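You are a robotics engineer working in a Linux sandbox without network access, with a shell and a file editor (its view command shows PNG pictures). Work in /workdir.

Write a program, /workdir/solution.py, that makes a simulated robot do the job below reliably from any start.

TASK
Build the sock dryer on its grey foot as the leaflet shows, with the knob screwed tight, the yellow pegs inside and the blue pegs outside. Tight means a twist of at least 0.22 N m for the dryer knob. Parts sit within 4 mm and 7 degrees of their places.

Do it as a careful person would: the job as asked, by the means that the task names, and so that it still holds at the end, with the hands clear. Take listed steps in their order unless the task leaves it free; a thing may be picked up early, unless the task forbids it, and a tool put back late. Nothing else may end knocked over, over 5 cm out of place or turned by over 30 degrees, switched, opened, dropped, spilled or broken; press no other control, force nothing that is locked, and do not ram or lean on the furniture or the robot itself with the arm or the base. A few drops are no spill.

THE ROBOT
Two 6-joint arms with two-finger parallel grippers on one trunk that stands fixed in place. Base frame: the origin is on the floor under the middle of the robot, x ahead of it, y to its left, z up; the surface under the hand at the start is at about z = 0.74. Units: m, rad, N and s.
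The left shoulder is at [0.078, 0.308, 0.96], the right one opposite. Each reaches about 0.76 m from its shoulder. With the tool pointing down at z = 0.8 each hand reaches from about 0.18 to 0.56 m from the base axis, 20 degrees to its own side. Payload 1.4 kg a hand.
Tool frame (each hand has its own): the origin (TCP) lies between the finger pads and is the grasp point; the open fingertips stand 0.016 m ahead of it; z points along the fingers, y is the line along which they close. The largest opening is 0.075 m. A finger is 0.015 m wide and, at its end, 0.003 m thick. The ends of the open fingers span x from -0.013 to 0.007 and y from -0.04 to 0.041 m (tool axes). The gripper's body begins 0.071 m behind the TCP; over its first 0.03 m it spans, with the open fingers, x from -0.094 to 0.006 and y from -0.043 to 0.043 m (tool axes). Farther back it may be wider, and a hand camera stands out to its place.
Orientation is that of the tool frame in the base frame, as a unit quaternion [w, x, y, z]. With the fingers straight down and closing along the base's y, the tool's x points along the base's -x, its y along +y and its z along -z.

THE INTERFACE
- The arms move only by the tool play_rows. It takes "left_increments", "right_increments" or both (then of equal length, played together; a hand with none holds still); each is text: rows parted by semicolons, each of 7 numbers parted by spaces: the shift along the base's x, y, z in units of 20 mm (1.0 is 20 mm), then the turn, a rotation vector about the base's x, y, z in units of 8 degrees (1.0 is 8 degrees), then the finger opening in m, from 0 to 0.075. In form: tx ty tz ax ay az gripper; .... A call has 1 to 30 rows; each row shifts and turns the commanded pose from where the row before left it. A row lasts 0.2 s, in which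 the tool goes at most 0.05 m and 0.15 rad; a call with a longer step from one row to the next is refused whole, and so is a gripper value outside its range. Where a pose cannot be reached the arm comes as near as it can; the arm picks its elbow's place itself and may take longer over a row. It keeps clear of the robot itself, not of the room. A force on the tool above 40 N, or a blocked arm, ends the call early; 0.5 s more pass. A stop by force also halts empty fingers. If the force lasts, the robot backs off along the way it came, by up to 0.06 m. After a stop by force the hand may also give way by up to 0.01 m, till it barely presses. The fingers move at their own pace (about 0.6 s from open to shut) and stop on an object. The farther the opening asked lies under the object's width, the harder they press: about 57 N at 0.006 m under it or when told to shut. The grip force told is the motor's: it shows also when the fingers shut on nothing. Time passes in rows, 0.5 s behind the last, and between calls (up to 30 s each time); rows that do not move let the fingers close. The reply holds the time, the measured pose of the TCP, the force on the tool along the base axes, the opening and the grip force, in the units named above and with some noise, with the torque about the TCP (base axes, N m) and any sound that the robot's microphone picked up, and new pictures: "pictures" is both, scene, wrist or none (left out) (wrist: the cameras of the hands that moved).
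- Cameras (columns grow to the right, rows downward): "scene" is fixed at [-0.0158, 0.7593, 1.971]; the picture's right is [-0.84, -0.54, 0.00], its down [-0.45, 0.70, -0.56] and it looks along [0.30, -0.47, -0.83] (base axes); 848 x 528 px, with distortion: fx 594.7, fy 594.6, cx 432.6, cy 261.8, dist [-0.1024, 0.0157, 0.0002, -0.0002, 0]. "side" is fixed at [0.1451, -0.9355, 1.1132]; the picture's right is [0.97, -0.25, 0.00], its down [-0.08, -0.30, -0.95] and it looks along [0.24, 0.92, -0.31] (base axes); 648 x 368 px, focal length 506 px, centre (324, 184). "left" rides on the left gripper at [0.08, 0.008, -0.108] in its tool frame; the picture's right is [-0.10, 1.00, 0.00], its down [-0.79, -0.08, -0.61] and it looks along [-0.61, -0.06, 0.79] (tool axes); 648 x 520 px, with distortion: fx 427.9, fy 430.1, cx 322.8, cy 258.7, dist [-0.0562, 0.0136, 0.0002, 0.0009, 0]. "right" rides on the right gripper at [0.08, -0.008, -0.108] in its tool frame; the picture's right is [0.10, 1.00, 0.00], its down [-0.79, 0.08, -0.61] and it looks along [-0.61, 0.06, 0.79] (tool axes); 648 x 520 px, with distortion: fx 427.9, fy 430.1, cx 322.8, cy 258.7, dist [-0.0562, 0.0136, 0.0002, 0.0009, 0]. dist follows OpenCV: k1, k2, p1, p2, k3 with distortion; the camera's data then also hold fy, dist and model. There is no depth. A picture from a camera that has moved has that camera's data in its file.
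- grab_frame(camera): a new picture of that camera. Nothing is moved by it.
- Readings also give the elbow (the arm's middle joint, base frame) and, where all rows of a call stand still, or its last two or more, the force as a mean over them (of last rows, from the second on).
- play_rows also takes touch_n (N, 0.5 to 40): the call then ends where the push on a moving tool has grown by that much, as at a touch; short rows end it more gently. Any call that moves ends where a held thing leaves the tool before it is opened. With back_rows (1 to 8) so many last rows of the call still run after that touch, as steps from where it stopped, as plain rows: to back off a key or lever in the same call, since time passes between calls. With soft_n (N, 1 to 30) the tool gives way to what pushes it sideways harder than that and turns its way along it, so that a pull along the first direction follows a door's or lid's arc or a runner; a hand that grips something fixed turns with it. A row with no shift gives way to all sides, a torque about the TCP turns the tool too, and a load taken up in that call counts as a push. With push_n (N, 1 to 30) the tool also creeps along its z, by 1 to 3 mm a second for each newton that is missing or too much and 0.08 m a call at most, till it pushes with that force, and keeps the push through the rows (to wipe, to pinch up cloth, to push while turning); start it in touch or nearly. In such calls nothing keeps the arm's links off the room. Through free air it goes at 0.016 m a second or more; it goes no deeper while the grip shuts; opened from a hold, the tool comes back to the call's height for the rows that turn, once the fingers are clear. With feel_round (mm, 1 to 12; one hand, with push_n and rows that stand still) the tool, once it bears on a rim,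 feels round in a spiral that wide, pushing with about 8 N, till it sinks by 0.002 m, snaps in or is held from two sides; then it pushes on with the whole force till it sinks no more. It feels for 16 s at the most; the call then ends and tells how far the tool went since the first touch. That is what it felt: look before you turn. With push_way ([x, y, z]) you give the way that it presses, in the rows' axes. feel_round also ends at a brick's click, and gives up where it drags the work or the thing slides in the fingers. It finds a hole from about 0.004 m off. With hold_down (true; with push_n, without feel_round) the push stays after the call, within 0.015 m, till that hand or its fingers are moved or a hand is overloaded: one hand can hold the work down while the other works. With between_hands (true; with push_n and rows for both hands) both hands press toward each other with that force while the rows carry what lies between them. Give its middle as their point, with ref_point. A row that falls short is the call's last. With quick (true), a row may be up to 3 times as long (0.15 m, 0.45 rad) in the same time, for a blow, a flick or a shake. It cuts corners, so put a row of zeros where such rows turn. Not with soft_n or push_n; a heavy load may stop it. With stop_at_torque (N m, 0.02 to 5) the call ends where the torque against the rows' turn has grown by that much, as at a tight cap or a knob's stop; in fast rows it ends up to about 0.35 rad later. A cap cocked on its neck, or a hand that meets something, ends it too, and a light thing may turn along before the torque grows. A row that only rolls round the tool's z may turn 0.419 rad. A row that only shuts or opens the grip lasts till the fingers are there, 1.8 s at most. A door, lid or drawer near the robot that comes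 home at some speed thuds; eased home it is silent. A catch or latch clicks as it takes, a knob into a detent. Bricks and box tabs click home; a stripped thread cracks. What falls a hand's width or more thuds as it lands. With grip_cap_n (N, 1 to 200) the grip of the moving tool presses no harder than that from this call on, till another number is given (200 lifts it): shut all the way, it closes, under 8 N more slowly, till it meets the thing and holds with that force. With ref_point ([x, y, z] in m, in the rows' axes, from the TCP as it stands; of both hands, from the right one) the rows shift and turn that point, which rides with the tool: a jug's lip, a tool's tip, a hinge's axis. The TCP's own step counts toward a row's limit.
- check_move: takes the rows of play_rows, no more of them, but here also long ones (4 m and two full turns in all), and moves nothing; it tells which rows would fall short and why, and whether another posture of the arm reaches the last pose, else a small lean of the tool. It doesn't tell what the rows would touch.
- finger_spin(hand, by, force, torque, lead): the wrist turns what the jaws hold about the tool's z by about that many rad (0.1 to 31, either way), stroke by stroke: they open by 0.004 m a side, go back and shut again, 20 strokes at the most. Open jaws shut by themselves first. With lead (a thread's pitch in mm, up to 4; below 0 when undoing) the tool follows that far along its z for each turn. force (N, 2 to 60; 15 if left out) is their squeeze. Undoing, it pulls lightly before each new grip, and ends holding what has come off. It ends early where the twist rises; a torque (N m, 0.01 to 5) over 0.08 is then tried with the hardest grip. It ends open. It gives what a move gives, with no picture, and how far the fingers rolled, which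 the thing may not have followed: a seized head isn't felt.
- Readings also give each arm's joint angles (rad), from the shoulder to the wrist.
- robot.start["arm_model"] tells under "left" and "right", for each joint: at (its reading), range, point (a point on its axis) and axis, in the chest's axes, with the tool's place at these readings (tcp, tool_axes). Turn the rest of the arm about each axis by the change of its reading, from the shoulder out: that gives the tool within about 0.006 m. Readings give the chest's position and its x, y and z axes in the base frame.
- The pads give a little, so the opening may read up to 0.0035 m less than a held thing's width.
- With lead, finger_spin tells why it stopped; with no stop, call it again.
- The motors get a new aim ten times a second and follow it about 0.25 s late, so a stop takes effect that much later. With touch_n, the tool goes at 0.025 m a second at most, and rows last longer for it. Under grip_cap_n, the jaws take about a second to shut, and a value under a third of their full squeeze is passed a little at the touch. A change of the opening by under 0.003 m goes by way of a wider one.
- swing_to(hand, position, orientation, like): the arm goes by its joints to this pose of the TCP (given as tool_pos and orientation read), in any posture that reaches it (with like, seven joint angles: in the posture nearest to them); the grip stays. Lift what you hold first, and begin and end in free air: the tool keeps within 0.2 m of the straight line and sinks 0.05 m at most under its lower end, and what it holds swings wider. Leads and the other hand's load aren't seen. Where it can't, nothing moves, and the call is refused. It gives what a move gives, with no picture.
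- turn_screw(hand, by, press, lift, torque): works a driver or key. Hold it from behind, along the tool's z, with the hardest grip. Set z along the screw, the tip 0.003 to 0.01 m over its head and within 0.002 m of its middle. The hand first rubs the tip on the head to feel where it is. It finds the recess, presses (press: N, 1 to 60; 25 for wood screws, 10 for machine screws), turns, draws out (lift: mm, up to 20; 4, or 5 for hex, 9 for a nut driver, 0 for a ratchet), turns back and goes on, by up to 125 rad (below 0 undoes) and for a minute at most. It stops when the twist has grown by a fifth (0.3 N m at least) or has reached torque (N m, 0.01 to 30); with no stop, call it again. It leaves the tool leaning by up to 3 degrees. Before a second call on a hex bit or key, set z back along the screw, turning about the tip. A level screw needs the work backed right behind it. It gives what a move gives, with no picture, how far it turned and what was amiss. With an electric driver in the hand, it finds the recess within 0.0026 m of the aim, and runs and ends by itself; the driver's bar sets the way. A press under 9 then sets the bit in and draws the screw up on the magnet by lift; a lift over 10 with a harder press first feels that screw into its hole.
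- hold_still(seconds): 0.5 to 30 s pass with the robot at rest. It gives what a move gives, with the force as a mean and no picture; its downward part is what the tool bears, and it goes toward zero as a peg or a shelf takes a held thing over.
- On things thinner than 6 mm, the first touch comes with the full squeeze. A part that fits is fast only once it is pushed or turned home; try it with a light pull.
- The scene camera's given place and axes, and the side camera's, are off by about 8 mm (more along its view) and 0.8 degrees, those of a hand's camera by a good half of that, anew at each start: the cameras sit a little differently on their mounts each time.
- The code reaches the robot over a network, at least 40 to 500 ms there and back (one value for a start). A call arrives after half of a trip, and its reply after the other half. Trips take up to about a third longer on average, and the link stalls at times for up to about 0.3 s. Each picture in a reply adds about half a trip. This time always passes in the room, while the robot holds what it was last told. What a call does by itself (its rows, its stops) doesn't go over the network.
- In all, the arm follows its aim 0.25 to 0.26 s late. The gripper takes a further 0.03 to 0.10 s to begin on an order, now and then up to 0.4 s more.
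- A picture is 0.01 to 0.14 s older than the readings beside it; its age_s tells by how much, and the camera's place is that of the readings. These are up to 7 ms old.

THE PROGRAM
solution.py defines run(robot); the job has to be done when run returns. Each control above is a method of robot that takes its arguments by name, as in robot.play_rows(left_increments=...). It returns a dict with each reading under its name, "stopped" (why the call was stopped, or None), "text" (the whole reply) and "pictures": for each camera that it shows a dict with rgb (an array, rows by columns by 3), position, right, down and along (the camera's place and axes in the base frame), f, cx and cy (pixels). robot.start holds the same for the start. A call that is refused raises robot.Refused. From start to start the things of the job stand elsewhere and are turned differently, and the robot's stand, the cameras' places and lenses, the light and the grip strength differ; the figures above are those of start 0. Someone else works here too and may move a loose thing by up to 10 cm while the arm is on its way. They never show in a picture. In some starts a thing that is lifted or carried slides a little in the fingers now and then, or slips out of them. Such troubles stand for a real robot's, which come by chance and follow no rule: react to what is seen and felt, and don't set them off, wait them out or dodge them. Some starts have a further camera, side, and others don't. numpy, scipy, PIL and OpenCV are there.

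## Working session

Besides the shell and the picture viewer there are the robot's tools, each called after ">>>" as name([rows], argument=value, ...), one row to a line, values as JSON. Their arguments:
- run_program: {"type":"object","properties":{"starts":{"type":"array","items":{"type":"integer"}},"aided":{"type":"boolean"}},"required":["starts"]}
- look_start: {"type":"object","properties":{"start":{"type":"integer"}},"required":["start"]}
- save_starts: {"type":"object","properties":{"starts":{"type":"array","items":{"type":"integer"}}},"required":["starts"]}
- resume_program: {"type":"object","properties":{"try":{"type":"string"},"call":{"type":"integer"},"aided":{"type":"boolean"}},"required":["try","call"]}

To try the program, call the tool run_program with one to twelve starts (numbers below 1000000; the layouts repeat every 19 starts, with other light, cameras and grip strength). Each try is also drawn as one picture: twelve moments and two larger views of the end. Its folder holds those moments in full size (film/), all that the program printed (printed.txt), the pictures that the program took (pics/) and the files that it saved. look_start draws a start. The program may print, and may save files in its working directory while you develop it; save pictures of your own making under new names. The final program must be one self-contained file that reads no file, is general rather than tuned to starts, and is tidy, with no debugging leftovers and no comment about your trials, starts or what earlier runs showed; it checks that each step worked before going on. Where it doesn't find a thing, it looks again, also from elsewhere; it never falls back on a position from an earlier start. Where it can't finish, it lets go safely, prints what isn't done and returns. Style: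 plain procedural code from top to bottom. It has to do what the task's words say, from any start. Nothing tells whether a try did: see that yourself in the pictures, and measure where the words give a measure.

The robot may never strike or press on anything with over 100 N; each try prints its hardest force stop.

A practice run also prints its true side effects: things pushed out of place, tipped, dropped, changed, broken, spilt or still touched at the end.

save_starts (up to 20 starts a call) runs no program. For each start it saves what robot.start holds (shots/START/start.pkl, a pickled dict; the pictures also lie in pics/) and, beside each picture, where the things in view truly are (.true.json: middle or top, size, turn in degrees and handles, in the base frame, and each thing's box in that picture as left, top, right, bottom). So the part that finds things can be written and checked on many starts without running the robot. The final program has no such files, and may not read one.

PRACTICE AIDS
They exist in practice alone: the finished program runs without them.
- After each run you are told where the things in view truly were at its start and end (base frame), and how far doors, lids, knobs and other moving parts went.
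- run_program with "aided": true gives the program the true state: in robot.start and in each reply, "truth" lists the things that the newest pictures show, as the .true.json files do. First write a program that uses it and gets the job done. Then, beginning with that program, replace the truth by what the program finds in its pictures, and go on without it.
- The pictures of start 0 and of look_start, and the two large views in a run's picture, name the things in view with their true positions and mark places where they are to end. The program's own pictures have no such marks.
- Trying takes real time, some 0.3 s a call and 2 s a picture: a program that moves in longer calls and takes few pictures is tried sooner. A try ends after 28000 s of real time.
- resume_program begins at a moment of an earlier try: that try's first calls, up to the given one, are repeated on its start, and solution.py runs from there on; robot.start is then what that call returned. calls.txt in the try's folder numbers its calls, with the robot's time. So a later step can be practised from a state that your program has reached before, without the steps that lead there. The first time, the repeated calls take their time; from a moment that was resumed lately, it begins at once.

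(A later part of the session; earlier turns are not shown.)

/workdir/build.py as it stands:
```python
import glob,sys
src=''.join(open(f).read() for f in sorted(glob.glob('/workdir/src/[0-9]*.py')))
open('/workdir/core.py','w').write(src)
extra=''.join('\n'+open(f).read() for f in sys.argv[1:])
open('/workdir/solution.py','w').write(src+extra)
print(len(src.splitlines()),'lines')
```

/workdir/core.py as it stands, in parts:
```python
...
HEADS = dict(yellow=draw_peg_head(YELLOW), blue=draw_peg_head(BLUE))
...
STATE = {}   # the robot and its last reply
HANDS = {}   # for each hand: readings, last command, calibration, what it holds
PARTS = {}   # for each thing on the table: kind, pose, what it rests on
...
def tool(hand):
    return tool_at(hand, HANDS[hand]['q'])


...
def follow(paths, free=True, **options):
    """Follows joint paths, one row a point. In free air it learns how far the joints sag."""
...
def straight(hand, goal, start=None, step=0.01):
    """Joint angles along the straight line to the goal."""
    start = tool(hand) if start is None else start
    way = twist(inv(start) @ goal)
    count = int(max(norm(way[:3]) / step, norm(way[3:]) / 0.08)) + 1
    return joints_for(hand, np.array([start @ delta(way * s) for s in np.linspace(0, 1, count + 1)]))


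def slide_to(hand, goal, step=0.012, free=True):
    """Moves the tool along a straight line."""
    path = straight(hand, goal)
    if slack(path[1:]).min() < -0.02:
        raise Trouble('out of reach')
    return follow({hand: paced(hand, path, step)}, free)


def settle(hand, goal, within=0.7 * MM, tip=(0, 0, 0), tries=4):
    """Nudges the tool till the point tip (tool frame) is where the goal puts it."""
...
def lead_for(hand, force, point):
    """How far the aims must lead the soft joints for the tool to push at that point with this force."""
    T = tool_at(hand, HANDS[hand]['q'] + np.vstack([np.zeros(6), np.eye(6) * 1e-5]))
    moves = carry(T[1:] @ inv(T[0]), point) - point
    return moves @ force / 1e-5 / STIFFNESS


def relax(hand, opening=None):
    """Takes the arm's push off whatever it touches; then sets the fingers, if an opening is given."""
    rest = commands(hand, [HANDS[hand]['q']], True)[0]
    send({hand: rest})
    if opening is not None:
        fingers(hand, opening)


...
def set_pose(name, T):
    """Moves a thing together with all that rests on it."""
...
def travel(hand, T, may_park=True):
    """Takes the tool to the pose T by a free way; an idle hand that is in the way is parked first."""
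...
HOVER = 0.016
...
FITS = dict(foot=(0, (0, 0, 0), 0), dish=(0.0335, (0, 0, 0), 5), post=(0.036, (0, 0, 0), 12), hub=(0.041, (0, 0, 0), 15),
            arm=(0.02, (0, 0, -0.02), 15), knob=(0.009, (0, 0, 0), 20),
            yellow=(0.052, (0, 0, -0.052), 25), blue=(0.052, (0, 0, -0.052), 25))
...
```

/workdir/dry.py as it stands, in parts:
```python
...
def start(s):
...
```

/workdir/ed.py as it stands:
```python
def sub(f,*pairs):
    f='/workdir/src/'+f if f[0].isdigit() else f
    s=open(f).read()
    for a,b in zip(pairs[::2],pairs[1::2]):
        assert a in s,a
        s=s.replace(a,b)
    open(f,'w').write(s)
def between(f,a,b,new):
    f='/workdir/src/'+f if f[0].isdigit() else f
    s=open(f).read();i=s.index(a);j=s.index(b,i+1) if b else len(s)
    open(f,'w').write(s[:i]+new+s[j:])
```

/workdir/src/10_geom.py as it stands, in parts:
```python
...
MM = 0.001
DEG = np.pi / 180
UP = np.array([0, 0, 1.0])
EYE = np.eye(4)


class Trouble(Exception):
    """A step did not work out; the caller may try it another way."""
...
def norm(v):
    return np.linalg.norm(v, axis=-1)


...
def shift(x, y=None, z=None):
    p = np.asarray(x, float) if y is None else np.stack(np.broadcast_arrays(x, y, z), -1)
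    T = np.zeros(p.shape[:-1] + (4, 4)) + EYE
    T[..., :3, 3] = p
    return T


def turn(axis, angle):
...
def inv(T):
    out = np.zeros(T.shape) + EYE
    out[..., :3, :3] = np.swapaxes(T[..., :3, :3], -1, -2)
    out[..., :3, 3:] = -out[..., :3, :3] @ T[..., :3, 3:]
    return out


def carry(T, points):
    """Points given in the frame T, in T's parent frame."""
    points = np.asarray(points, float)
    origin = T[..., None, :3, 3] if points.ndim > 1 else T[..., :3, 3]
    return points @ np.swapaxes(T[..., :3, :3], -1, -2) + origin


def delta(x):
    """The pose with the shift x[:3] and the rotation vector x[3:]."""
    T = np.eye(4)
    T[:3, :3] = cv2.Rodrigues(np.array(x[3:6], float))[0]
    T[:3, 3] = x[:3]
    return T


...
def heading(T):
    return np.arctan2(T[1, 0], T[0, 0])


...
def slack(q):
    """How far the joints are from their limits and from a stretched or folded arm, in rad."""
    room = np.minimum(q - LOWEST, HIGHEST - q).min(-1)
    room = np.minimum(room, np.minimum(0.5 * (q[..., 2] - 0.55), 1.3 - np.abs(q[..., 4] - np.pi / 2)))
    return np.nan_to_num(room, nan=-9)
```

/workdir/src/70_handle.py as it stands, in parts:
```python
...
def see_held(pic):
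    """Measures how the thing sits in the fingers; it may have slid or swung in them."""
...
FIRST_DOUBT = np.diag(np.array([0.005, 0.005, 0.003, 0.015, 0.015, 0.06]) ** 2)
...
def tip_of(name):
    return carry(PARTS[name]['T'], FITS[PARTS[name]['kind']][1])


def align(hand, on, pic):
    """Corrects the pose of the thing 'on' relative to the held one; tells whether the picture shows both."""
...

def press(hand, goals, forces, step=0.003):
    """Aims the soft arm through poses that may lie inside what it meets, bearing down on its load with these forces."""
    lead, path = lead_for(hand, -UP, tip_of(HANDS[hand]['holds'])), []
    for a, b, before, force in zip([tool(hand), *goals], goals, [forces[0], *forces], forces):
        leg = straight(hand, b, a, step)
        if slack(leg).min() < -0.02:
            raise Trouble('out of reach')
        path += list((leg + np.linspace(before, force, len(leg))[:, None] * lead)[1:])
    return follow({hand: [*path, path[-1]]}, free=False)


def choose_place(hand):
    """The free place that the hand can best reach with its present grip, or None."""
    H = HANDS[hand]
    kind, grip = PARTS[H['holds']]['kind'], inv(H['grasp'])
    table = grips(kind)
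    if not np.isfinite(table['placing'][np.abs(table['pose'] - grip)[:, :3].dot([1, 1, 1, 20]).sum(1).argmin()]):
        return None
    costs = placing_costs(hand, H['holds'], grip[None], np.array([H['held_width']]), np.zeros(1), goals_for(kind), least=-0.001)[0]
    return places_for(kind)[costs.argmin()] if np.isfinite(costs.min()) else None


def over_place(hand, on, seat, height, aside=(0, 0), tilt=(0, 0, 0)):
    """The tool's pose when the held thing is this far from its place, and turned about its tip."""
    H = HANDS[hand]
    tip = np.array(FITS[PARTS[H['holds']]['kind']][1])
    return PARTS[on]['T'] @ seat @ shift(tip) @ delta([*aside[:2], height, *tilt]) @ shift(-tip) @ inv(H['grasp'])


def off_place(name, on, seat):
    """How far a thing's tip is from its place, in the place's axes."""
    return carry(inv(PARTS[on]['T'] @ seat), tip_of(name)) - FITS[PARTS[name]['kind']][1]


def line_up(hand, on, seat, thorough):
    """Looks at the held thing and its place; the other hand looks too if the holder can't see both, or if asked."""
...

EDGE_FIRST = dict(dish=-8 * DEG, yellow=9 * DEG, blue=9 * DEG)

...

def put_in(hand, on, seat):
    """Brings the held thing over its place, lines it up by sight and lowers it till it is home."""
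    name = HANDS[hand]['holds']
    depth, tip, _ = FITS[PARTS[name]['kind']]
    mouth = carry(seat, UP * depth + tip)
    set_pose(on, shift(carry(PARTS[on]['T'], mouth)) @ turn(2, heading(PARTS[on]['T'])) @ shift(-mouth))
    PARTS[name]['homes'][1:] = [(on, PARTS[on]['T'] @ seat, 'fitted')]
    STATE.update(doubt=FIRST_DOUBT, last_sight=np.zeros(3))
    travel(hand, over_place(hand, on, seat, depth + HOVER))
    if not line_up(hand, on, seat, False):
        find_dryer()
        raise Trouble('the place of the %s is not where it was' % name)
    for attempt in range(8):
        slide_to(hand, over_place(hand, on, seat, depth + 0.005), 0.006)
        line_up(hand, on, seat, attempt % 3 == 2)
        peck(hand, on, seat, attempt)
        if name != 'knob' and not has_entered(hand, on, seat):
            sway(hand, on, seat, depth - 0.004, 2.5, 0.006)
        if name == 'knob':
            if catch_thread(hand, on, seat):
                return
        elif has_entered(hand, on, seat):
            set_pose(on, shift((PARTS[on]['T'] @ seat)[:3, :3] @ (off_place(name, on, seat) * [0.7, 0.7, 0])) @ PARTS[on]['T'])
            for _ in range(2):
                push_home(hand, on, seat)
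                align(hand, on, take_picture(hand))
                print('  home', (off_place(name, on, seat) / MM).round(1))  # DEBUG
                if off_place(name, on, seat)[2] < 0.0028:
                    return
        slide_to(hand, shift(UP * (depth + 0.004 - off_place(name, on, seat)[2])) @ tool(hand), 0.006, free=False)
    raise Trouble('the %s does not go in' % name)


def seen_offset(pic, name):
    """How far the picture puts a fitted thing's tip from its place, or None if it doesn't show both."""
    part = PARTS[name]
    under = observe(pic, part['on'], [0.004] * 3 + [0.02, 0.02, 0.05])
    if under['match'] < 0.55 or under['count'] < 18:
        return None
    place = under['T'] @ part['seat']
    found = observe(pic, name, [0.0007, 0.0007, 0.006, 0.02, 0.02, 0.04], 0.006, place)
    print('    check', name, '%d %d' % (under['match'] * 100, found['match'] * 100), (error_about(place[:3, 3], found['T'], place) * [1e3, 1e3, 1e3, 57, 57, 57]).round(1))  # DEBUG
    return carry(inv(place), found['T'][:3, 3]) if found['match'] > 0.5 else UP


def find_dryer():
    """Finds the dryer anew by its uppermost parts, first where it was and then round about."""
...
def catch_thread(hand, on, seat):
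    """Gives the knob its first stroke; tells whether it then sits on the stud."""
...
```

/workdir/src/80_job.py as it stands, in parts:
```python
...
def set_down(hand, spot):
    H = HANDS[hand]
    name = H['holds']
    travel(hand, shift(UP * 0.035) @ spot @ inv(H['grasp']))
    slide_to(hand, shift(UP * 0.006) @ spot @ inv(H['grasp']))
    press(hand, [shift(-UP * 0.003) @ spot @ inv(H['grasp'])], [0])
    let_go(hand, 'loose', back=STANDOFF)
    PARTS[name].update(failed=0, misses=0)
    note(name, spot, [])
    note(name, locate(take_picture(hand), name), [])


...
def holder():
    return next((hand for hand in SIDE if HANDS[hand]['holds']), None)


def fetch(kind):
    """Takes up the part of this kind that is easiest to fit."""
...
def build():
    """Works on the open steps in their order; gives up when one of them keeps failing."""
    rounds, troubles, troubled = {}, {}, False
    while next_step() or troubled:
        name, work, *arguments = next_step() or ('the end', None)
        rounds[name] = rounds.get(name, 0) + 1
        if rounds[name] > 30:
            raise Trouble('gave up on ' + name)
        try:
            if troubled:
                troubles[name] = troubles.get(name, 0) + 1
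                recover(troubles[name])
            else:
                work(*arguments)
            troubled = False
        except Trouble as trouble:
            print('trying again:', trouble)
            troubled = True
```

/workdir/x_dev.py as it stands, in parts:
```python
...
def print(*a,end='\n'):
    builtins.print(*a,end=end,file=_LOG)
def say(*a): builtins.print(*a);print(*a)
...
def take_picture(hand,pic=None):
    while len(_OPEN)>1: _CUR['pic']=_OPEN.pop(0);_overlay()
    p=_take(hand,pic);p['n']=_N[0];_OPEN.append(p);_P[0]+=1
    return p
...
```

View /workdir/v/a.png

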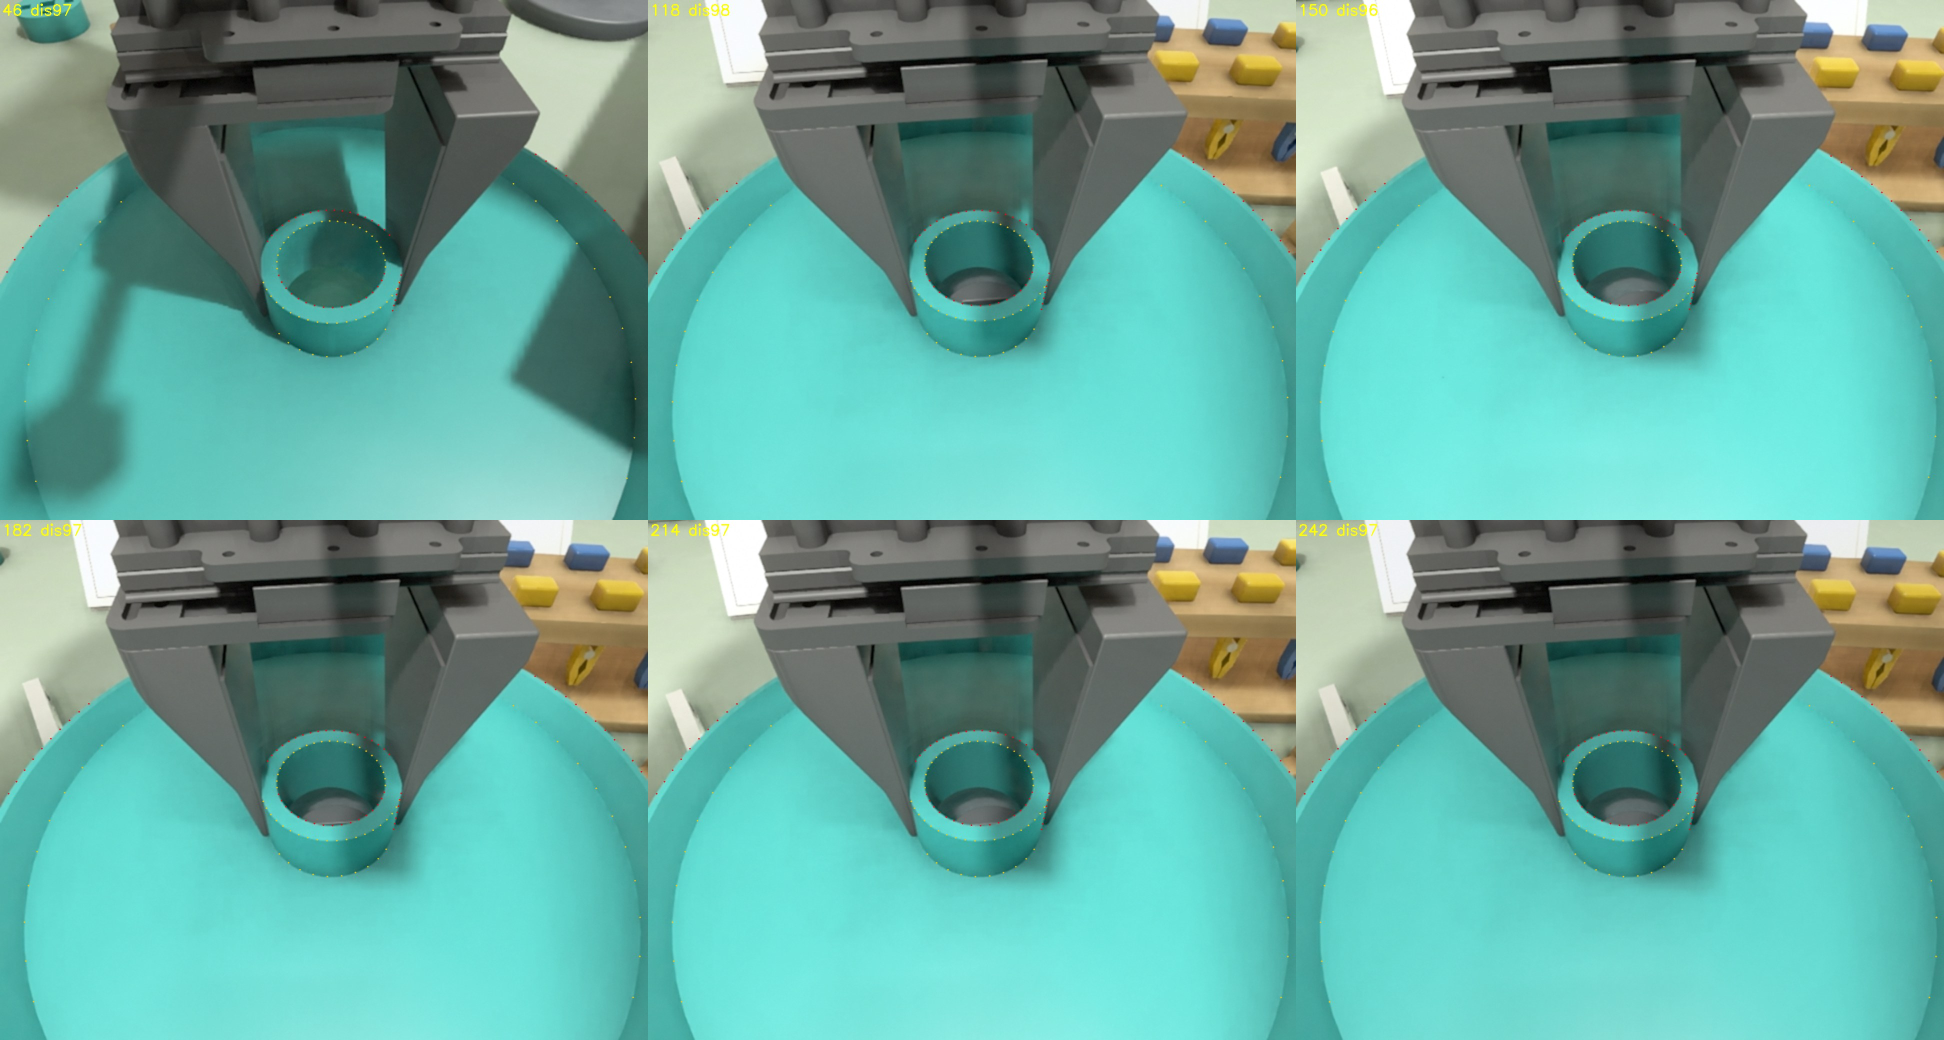

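```bash
cd /workdir && ls shots | tr '\n' ' ' && python - <<'E'
from ed import *
f='src/70_handle.py'
between(f,'def press(hand, goals','def choose_place','''def press(hand, goals, forces, step=0.003):
    """Aims the soft arm through poses that may lie inside what it meets, while its load's tip pushes with these forces."""
    tip, path = tip_of(HANDS[hand]['holds']), []
    leads = [lead_for(hand, force, tip) for force in forces]
    for a, b, before, lead in zip([tool(hand), *goals], goals, [0 * leads[0], *leads], leads):
        leg = straight(hand, b, a, step)
        if slack(leg).min() < -0.02:
            raise Trouble('out of reach')
        path += list((leg + np.linspace(before, lead, len(leg)))[1:])
    return follow({hand: [*path, path[-1]]}, free=False)


''')
between(f,'def over_place(','def off_place','''def over_place(hand, on, seat, height, aside=(0, 0), tilt=(0, 0, 0)):
    """The tool's pose when the held thing is this far from its place, and turned about its tip (base axes)."""
    H = HANDS[hand]
    home = PARTS[on]['T'] @ seat
    tip = carry(home, FITS[PARTS[H['holds']]['kind']][1])
    return shift(tip + home[:3, 2] * height) @ delta([*aside[:2], 0, *tilt]) @ shift(-tip) @ home @ inv(H['grasp'])


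''')
between(f,'EDGE_FIRST =','def put_in','''EDGE_FIRST = dict(dish=-8 * DEG, yellow=10 * DEG, blue=10 * DEG)


def work(hand, on, seat, steps, pace=0.003):
    """Each step gives the tip's height over its place, its shift aside, its tilt and its push."""
    press(hand, [over_place(hand, on, seat, *step[:3]) for step in steps], [step[3] for step in steps], pace)
    print('   ', (off_place(HANDS[hand]['holds'], on, seat) / MM).round(1), np.round(STATE['reply'][hand + '_ft_force']), end='')  # DEBUG
    return off_place(HANDS[hand]['holds'], on, seat)[2]


def poise(hand, goal):
    """Brings the held thing's tip to rest at the goal."""
    H = HANDS[hand]
    tip = carry(H['grasp'], FITS[PARTS[H['holds']]['kind']][1])
    slide_to(hand, goal, 0.006)
    settle(hand, goal, 0.55 * MM + 0.003 * norm(tip), tip, 4)


def peck(hand, on, seat):
    """Lowers the held thing straight onto its place."""
    depth = FITS[PARTS[HANDS[hand]['holds']]['kind']][0]
    poise(hand, over_place(hand, on, seat, depth + 0.003))
    print('\\n  peck', HANDS[hand]['holds'], hand[0], (off_place(HANDS[hand]['holds'], on, seat) / MM).round(1), end='')  # DEBUG
    return work(hand, on, seat, [(depth - 0.002, NONE, NONE, NONE), (depth - 0.004, NONE, NONE, -2 * UP)])


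def draw_in(hand, on, seat, mouth, way):
    """A blunt thing goes in edge first: it is tilted, drawn over the mouth till it catches, and set upright."""
    tilt = EDGE_FIRST[PARTS[HANDS[hand]['holds']]['kind']] * np.cross(UP, way)
    poise(hand, over_place(hand, on, seat, mouth + 0.003, -0.0045 * way, tilt))
    print('\\n  draw', HANDS[hand]['holds'], hand[0], (off_place(HANDS[hand]['holds'], on, seat) / MM).round(1), end='')  # DEBUG
    work(hand, on, seat, [(mouth - 0.001, -0.0045 * way, tilt, -0.6 * UP), (mouth - 0.001, -0.004 * way, tilt, way - 0.6 * UP),
                          (mouth - 0.002, 0.005 * way, tilt, 2 * way - 0.6 * UP)], 0.0015)
    return work(hand, on, seat, [(mouth - 0.002, 0.003 * way, tilt, way - 2 * UP), (mouth - 0.004, 0.002 * way, 0.5 * tilt, 0.5 * way - 2.5 * UP),
                                 (mouth - 0.006, NONE, NONE, -2.5 * UP)])


def sway(hand, on, seat, height, down, sideways, tilt, twisting):
    """Bears down on the held thing while pushing and tilting it all round and turning it to and fro."""
    angles = np.linspace(0, 4 * np.pi, 25)
    ways = np.sqrt(np.sin(angles / 4).clip(0))[:, None] * turn(2, angles)[:, :3, 0]
    print('\\n  sway', down, end='')  # DEBUG
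    return work(hand, on, seat, [(height, NONE, tilt * np.cross(UP, way) + UP * twisting * norm(way) * np.sin(1.5 * angle), sideways * way - down * UP)
                                 for angle, way in zip(angles, ways)], 0.007)


def has_entered(hand, on, seat):
    name = HANDS[hand]['holds']
    off = off_place(name, on, seat)
    return off[2] < FITS[PARTS[name]['kind']][0] - 0.005 and norm(off[:2]) < 0.008


def enter_place(hand, on, seat, attempt):
    """One attempt to get the held thing's tip into its place."""
    kind = PARTS[HANDS[hand]['holds']]['kind']
    mouth = peck(hand, on, seat)
    if kind in EDGE_FIRST and not has_entered(hand, on, seat):
        way = (PARTS[on]['T'] @ seat @ turn(2, np.pi / 2 + attempt * (np.pi if kind in HEADS else 2.4)))[:3, 0]
        mouth = draw_in(hand, on, seat, mouth, way)
    if not has_entered(hand, on, seat):
        sway(hand, on, seat, mouth - 0.001, 2, 1.6, 0, 3 * DEG)
    return has_entered(hand, on, seat)


def push_home(hand, on, seat):
    """Pushes a thing that has entered its place straight down, and rocks it on where it sticks."""
    print('\\n  push', end='')  # DEBUG
    height = work(hand, on, seat, [(0, NONE, NONE, -1.5 * UP)], 0.004)
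    for force in (3, 4, 6, 8):
        if height < 0.0012:
            break
        before, height = height, sway(hand, on, seat, max(height - 0.006, -0.001), force, 0.4, 2 * DEG, 1.5 * DEG)
        if height < 0.003 and before - height < 0.0006:
            break
    relax(hand)


''')
between(f,'def put_in','def seen_offset','''def put_in(hand, on, seat):
    """Brings the held thing over its place, lines it up by sight and lowers it till it is home."""
    name = HANDS[hand]['holds']
    depth, tip, _ = FITS[PARTS[name]['kind']]
    mouth = carry(seat, UP * depth + tip)
    set_pose(on, shift(carry(PARTS[on]['T'], mouth)) @ turn(2, heading(PARTS[on]['T'])) @ shift(-mouth))
    PARTS[name]['homes'][1:] = [(on, PARTS[on]['T'] @ seat, 'fitted')]
    STATE.update(doubt=FIRST_DOUBT, last_sight=np.zeros(3))
    travel(hand, over_place(hand, on, seat, depth + HOVER))
    if name == 'dish':
        see_held(take_picture(hand))
    elif not line_up(hand, on, seat, False):
        find_dryer()
        raise Trouble('the place of the %s is not where it was' % name)
    for attempt in range(5):
        if name != 'dish':
            slide_to(hand, over_place(hand, on, seat, depth + 0.005), 0.006)
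            line_up(hand, on, seat, attempt % 3 == 2)
        if name == 'knob':
            peck(hand, on, seat)
            if catch_thread(hand, on, seat):
                return
        elif enter_place(hand, on, seat, attempt):
            set_pose(on, shift((PARTS[on]['T'] @ seat)[:3, :3] @ (off_place(name, on, seat) * [0.7, 0.7, 0])) @ PARTS[on]['T'])
            for _ in range(2):
                push_home(hand, on, seat)
                align(hand, on, take_picture(hand))
                print('  home', (off_place(name, on, seat) / MM).round(1))  # DEBUG
                if off_place(name, on, seat)[2] < 0.0028:
                    return
            if name in FALL_HOME and off_place(name, on, seat)[2] < 0.012:
                return
        draw_out(hand, on, seat)
    find_dryer()
    raise Trouble('the %s does not go in' % name)


FALL_HOME = ('dish', 'post', 'hub')


def draw_out(hand, on, seat):
    """Lifts the held thing clear of its place; it is rocked meanwhile, so that it doesn't take the dryer along."""
    name = HANDS[hand]['holds']
    depth = FITS[PARTS[name]['kind']][0]
    for _ in range(4):
        height = off_place(name, on, seat)[2]
        if height < depth + 0.004:
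            heights = np.linspace(height, depth + 0.009, int((depth + 0.009 - height) / 0.002) + 2)[1:]
            print('\\n  out', end='')  # DEBUG
            work(hand, on, seat, [(h, NONE, 1.5 * DEG * (h < depth) * turn(2, k)[:3, 0], NONE) for k, h in enumerate(heights)], 0.007)


''')
sub('src/10_geom.py',"EYE = np.eye(4)\n","NONE = np.zeros(3)\nEYE = np.eye(4)\n")
sub('src/80_job.py',"spot @ inv(H['grasp'])], [0])","spot @ inv(H['grasp'])], [NONE])","        name, work, *arguments","        name, step, *arguments","work(*arguments)","step(*arguments)")
E
cat > x_lab.py <<'E'
def lab(kind,trials,watcher):
    while not holder(): fetch(kind)
    hand=holder();on,seat=choose_place(hand);name=HANDS[hand]['holds'];depth,tip,_=FITS[kind]
    put_in(hand,on,seat)
    ref=off_place(name,on,seat);print('REF',ref/MM)
    set_pose(on,shift((PARTS[on]['T']@seat)[:3,:3]@(ref*[1,1,0]))@PARTS[on]['T']);T0=PARTS[on]['T']
    for k,(v,ex,ey,yaw) in enumerate(trials):
        draw_out(hand,on,seat)
        set_pose(on,shift([ex*MM,ey*MM,0])@T0@turn(2,yaw*DEG))
        if v=='tilt' and kind=='post': EDGE_FIRST[kind]=7*DEG
        print('\nT',v,ex,ey,yaw,end='')
        ok=enter_place(hand,on,seat,k)
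        set_pose(on,T0)
        if ok and k%4==0: push_home(hand,on,seat)
        print('\nR',ok)
        if k%4==3: see_held(take_picture(hand))
    raise SystemExit('lab done')
OFF=[(0,0,0),(2,0,1),(0,-2,-1),(-2,2,0),(3,1,2),(-1,-3,0),(-3,0,-2),(2,3,1)]
LABS={1:('dish 1',lambda:lab('dish',[('tilt',*o) for o in OFF*3],False)),
      2:('post 1',lambda:lab('post',[(v,*o) for v in('plain','plain','tilt') for o in OFF],True))}
LABS[4]=LABS[1];LABS[5]=LABS[2]
_run=run
def run(robot):
    import glob
    for k in LABS:
        s=pickle.load(open('/workdir/shots/%d/start.pkl'%k,'rb'))
        if norm(np.subtract(s['left_tool_pos'],robot.start['left_tool_pos']))+norm(np.subtract(s['right_tool_pos'],robot.start['right_tool_pos']))<0.003: _CUR['lab']=LABS[k];say('lab',k)
    _run(robot)
_next2=next_step
def next_step():
    s=_next2()
    if s and 'lab' in _CUR and s[0]==_CUR['lab'][0]: return s[0],_CUR['lab'][1]
    return s
MAXCALLS=1300
E
python build.py x_dev.py x_lab.py && python -c "import solution" && cat t21.py && timeout 280 python t21.py 1 2>&1 | tail -15 | cut -c1-200
```

```text
0 1 10 11 12 13 14 15 16 17 18 2 3 4 5 6 7 8 9 2480 lines
from dry import *
import io,contextlib
np.set_printoptions(precision=1)
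for s in map(int,sys.argv[1:]):
    b=start(s);t0=time.process_time();out=io.StringIO();res='ok'
    try:
        with contextlib.redirect_stdout(out):
            k='';core.build()
    except BaseException as e:
        res='FAIL %s %r'%(k,e)
        if not isinstance(e,Trouble): traceback.print_exc()
        pickle.dump((HANDS,PARTS),open('v/fail%d.pkl'%s,'wb'))
    L=[l for l in out.getvalue().splitlines() if not l.startswith('  ')]
    print(s,res,'calls',b.n,'rows',b.rows,'pics',b.pics,'cpu %.0f'%(time.process_time()-t0),STATE.get('site',np.zeros(2))[:2]*1000,'|'.join(l.replace('take ','').replace('trying again','!!').replace(' left ',' L').replace(' right ',' R') for l in L),flush=True)
1 FAIL  Trouble('gave up on post 1') calls 460 rows 4554 pics 177 cpu 31 [290.  20.] aside arm3 L0.5|dish L0.3||post L0.5|||||post L0.5|||||post L0.5|||||post L0.5|
```

```bash
cd /workdir && cat dry.py | head -70; sed -i 's/^    print(s,res/    open("v\/dry%d.txt"%s,"w").write(out.getvalue())\n    print(s,res/' t21.py; timeout 280 python t21.py 1 >/dev/null; head -30 v/dry1.txt | cut -c1-200
```

```text
"""kinematic dry run: no vision, no contact"""
import sys,time,traceback,pickle,core
from du import *
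import du
class Bot:
    Refused=RuntimeError
    def __init__(s): s.T={h:HOME[h].copy() for h in SIDE};s.w={h:OPEN for h in SIDE};s.n=0;s.rows=0;s.pics=0;s.low=9
    def reply(s):
        from scipy.spatial.transform import Rotation as R
        r=dict(stopped=None,text='')
        for h in SIDE:
            q=R.from_matrix(s.T[h][:3,:3]).as_quat();r.update({h+'_tool_pos':s.T[h][:3,3].copy(),h+'_orientation':np.r_[q[3],q[:3]],h+'_gripper_width':s.w[h],h+'_ft_force':np.zeros(3),h+'_torque':np.zeros(3),h+'_finger_force':50})
        return r
    def play_rows(s,**k):
        s.n+=1
        if s.n>2500: raise SystemExit('calls')
        for h in SIDE:
            if h+'_increments' in k:
                for row in k[h+'_increments'].split(';'):
                    row=np.array(row.split(),float);T=s.T[h];s.rows+=1
                    N=delta(np.r_[0,0,0,row[3:6]*8*DEG])@T;N[:3,3]=T[:3,3]+.02*row[:3];s.T[h]=N
                    s.w[h]=row[6] if row[6]>0 else WIDTH.get(h,0)
                assert np.isfinite(joints(h,s.T[h])).all(),'unreachable aim'
        return dict(s.reply(),stopped='torque' if 'stop_at_torque' in k and s.n%3==0 or 'stop_at_torque' in k and s.n%7==0 else None)
WIDTH={}
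def start(s):
    du.layout(s);b=Bot();STATE['robot']=b;core.STICTION[:]=1e-9
    st=pickle.load(open(f'shots/{s}/start.pkl','rb'))
    for h in SIDE: HANDS[h].update(sent=HOME[h].copy(),sag=np.zeros(6),lens=st['pictures'][h])
    take_reply(b.reply())
    extra=pickle.load(open('extra.pkl','rb')).get(s,{}) if os.path.exists('extra.pkl') else {}
    for k,T in extra.items(): add_part(k,k,T)
    if 'knob' not in PARTS:
        P=shift(np.random.default_rng(s).uniform([.25,-.1,TABLE],[.55,.4,TABLE+1e-9],(99,3)));add_part('knob','knob',P[0]);PARTS['knob']['T']=P[np.argmax(clearance(load_balls('knob',P),['knob'],ROOM[1:])>.03)]
    for a in names_of('arm'):
        if 'rack' not in PARTS and PARTS[a]['T'][2,2]>.995: add_part('rack','rack',shift([*middle_of(PARTS[a])[:2],TABLE])@turn(2,heading(PARTS[a]['T'])+np.pi/2))
    return b
def fake_picture(h,pic=None):
    STATE['robot'].pics+=1
    return place_camera(dict(HANDS[h]['lens'],hand=h,q=HANDS[h]['q'],width=HANDS[h]['width'],other_tool=tool(OTHER[h]),other_width=HANDS[OTHER[h]]['width']))
_close=core.close_on
def close(hand,name,at,grip,width,*a): WIDTH[hand]=width-.001;_close(hand,name,at,grip,width,*a)
core.PLAY=0
core.take_picture=fake_picture;core.look=fake_picture;core.close_on=close
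def loc(pic,name):
    p=PARTS[name]
    if p['kind']=='arm' and p['T'][2,2]>.995 and middle_of(p)[2]<TABLE+.017: return shift([*middle_of(p)[:2],TABLE])@turn(2,heading(p['T']))@lying('arm',turn(1,11*DEG),6.4)
    return p['T']
core.locate=loc
core.seen_offset=lambda *a:np.zeros(3);core.find_dryer=lambda:None;core.lean_on_knob=lambda *a:1;core.search=lambda *a,**k:None
core.see_held=lambda pic:dict(score=1,match=1,T=PARTS[HANDS[pic['hand']]['holds']]['T'])
core.observe=lambda pic,name,*a,**k:dict(score=1,match=1,count=99,T=PARTS[name]['T'])
core.align=lambda h,on,pic:on!='foot' or pic['hand']!=h
_t=core.tighten
def tight():
    WIDTH.update(left=.039,right=.039);_t()
core.tighten=tight
aside arm3 left 0.5
take dish left 0.3

  peck dish l [ 0.  -0.  36.5]    [-0.3  2.  25.3] [0. 0. 0.]
  push    [-0.4  1.6 -3. ] [0. 0. 0.]  home [-0.4  1.6 -3. ]
take post left 0.5

  peck post l [-0.  0. 39.]    [ 5.5 -8.3 25.9] [0. 0. 0.]
  sway 2    [ 4.8 -7.5 19.2] [0. 0. 0.]
  out    [ 0.  0. 45.] [0. 0. 0.]
  peck post l [ 0.  0. 39.]    [ 5.5 -8.3 25.9] [0. 0. 0.]
  sway 2    [ 4.8 -7.5 19.2] [0. 0. 0.]
  out    [-0.  0. 45.] [0. 0. 0.]
  peck post l [-0.  0. 39.]    [ 5.5 -8.3 25.9] [0. 0. 0.]
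  sway 2    [ 4.8 -7.5 19.2] [0. 0. 0.]
  out    [-0.  0. 45.] [0. 0. 0.]
  peck post l [-0.  0. 39.]    [ 5.5 -8.3 25.9] [0. 0. 0.]
  sway 2    [ 4.8 -7.5 19.2] [0. 0. 0.]
  out    [-0.  0. 45.] [0. 0. 0.]
  peck post l [-0. -0. 39.]    [ 5.5 -8.3 25.9] [0. 0. 0.]
  sway 2    [ 4.8 -7.5 19.2] [0. 0. 0.]
  out    [ 0. -0. 45.] [0. 0. 0.]trying again: the post does not go in

  peck post l [ 0. -0. 39.]    [ 5.5 -8.3 25.9] [0. 0. 0.]
  sway 2    [ 4.8 -7.5 19.2] [0. 0. 0.]
  out    [-0. -0. 45.] [0. 0. 0.]
  peck post l [ 0. -0. 39.]    [ 5.5 -8.3 25.9] [0. 0. 0.]
  sway 2    [ 4.8 -7.5 19.2] [0. 0. 0.]
  out    [-0. -0. 45.] [0. 0. 0.]
  peck post l [ 0. -0. 39.]    [ 5.5 -8.3 25.9] [0. 0. 0.]
```

```bash
cd /workdir && python - <<'E'
from ed import *
sub('src/70_handle.py',"[(depth - 0.002, NONE, NONE, NONE), (depth - 0.004, NONE, NONE, -2 * UP)]","[(depth - 0.004, NONE, NONE, NONE), (depth - 0.003, NONE, NONE, -2 * UP)]")
open('dry.py','a').write('''_e=core.enter_place;_lead=core.lead_for
core.lead_for=lambda *a:0*_lead(*a)
def ent(*a): _e(*a);return True
core.enter_place=ent
''')
E
python build.py x_dev.py x_lab.py; timeout 500 python t21.py 1 2 | cut -c1-600
```

```text
2480 lines
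1 ok calls 346 rows 2576 pics 110 cpu 125 [290.  20.] aside arm3 L0.5|dish L0.3||post L0.5||hub L0.5||arm2 R0.5||arm0 L0.7|!!: no free way|arm0 L0.7|!!: no free way|arm0 L0.7||arm1 R2.1||arm3 L1.6||knob L0.9||yellow0 R1.0||yellow1 R1.1||yellow6 R1.3||yellow7 R1.4||blue2 R1.0||blue3 R1.2||blue5 R1.4||blue4 R1.6|
2 ok calls 359 rows 2569 pics 113 cpu 70 [290.  20.] aside arm2 R0.5|aside knob L0.5|dish L0.3||post L0.5||hub L0.5||arm1 R0.6||arm0 R0.8||arm2 R1.6||arm3 R2.8|!!: no free way||knob L0.9||yellow0 R1.0||yellow1 R1.1||yellow6 R1.3||yellow7 R1.4||blue2 R1.0||blue3 R1.2||blue4 R1.4||blue5 R1.5|
```

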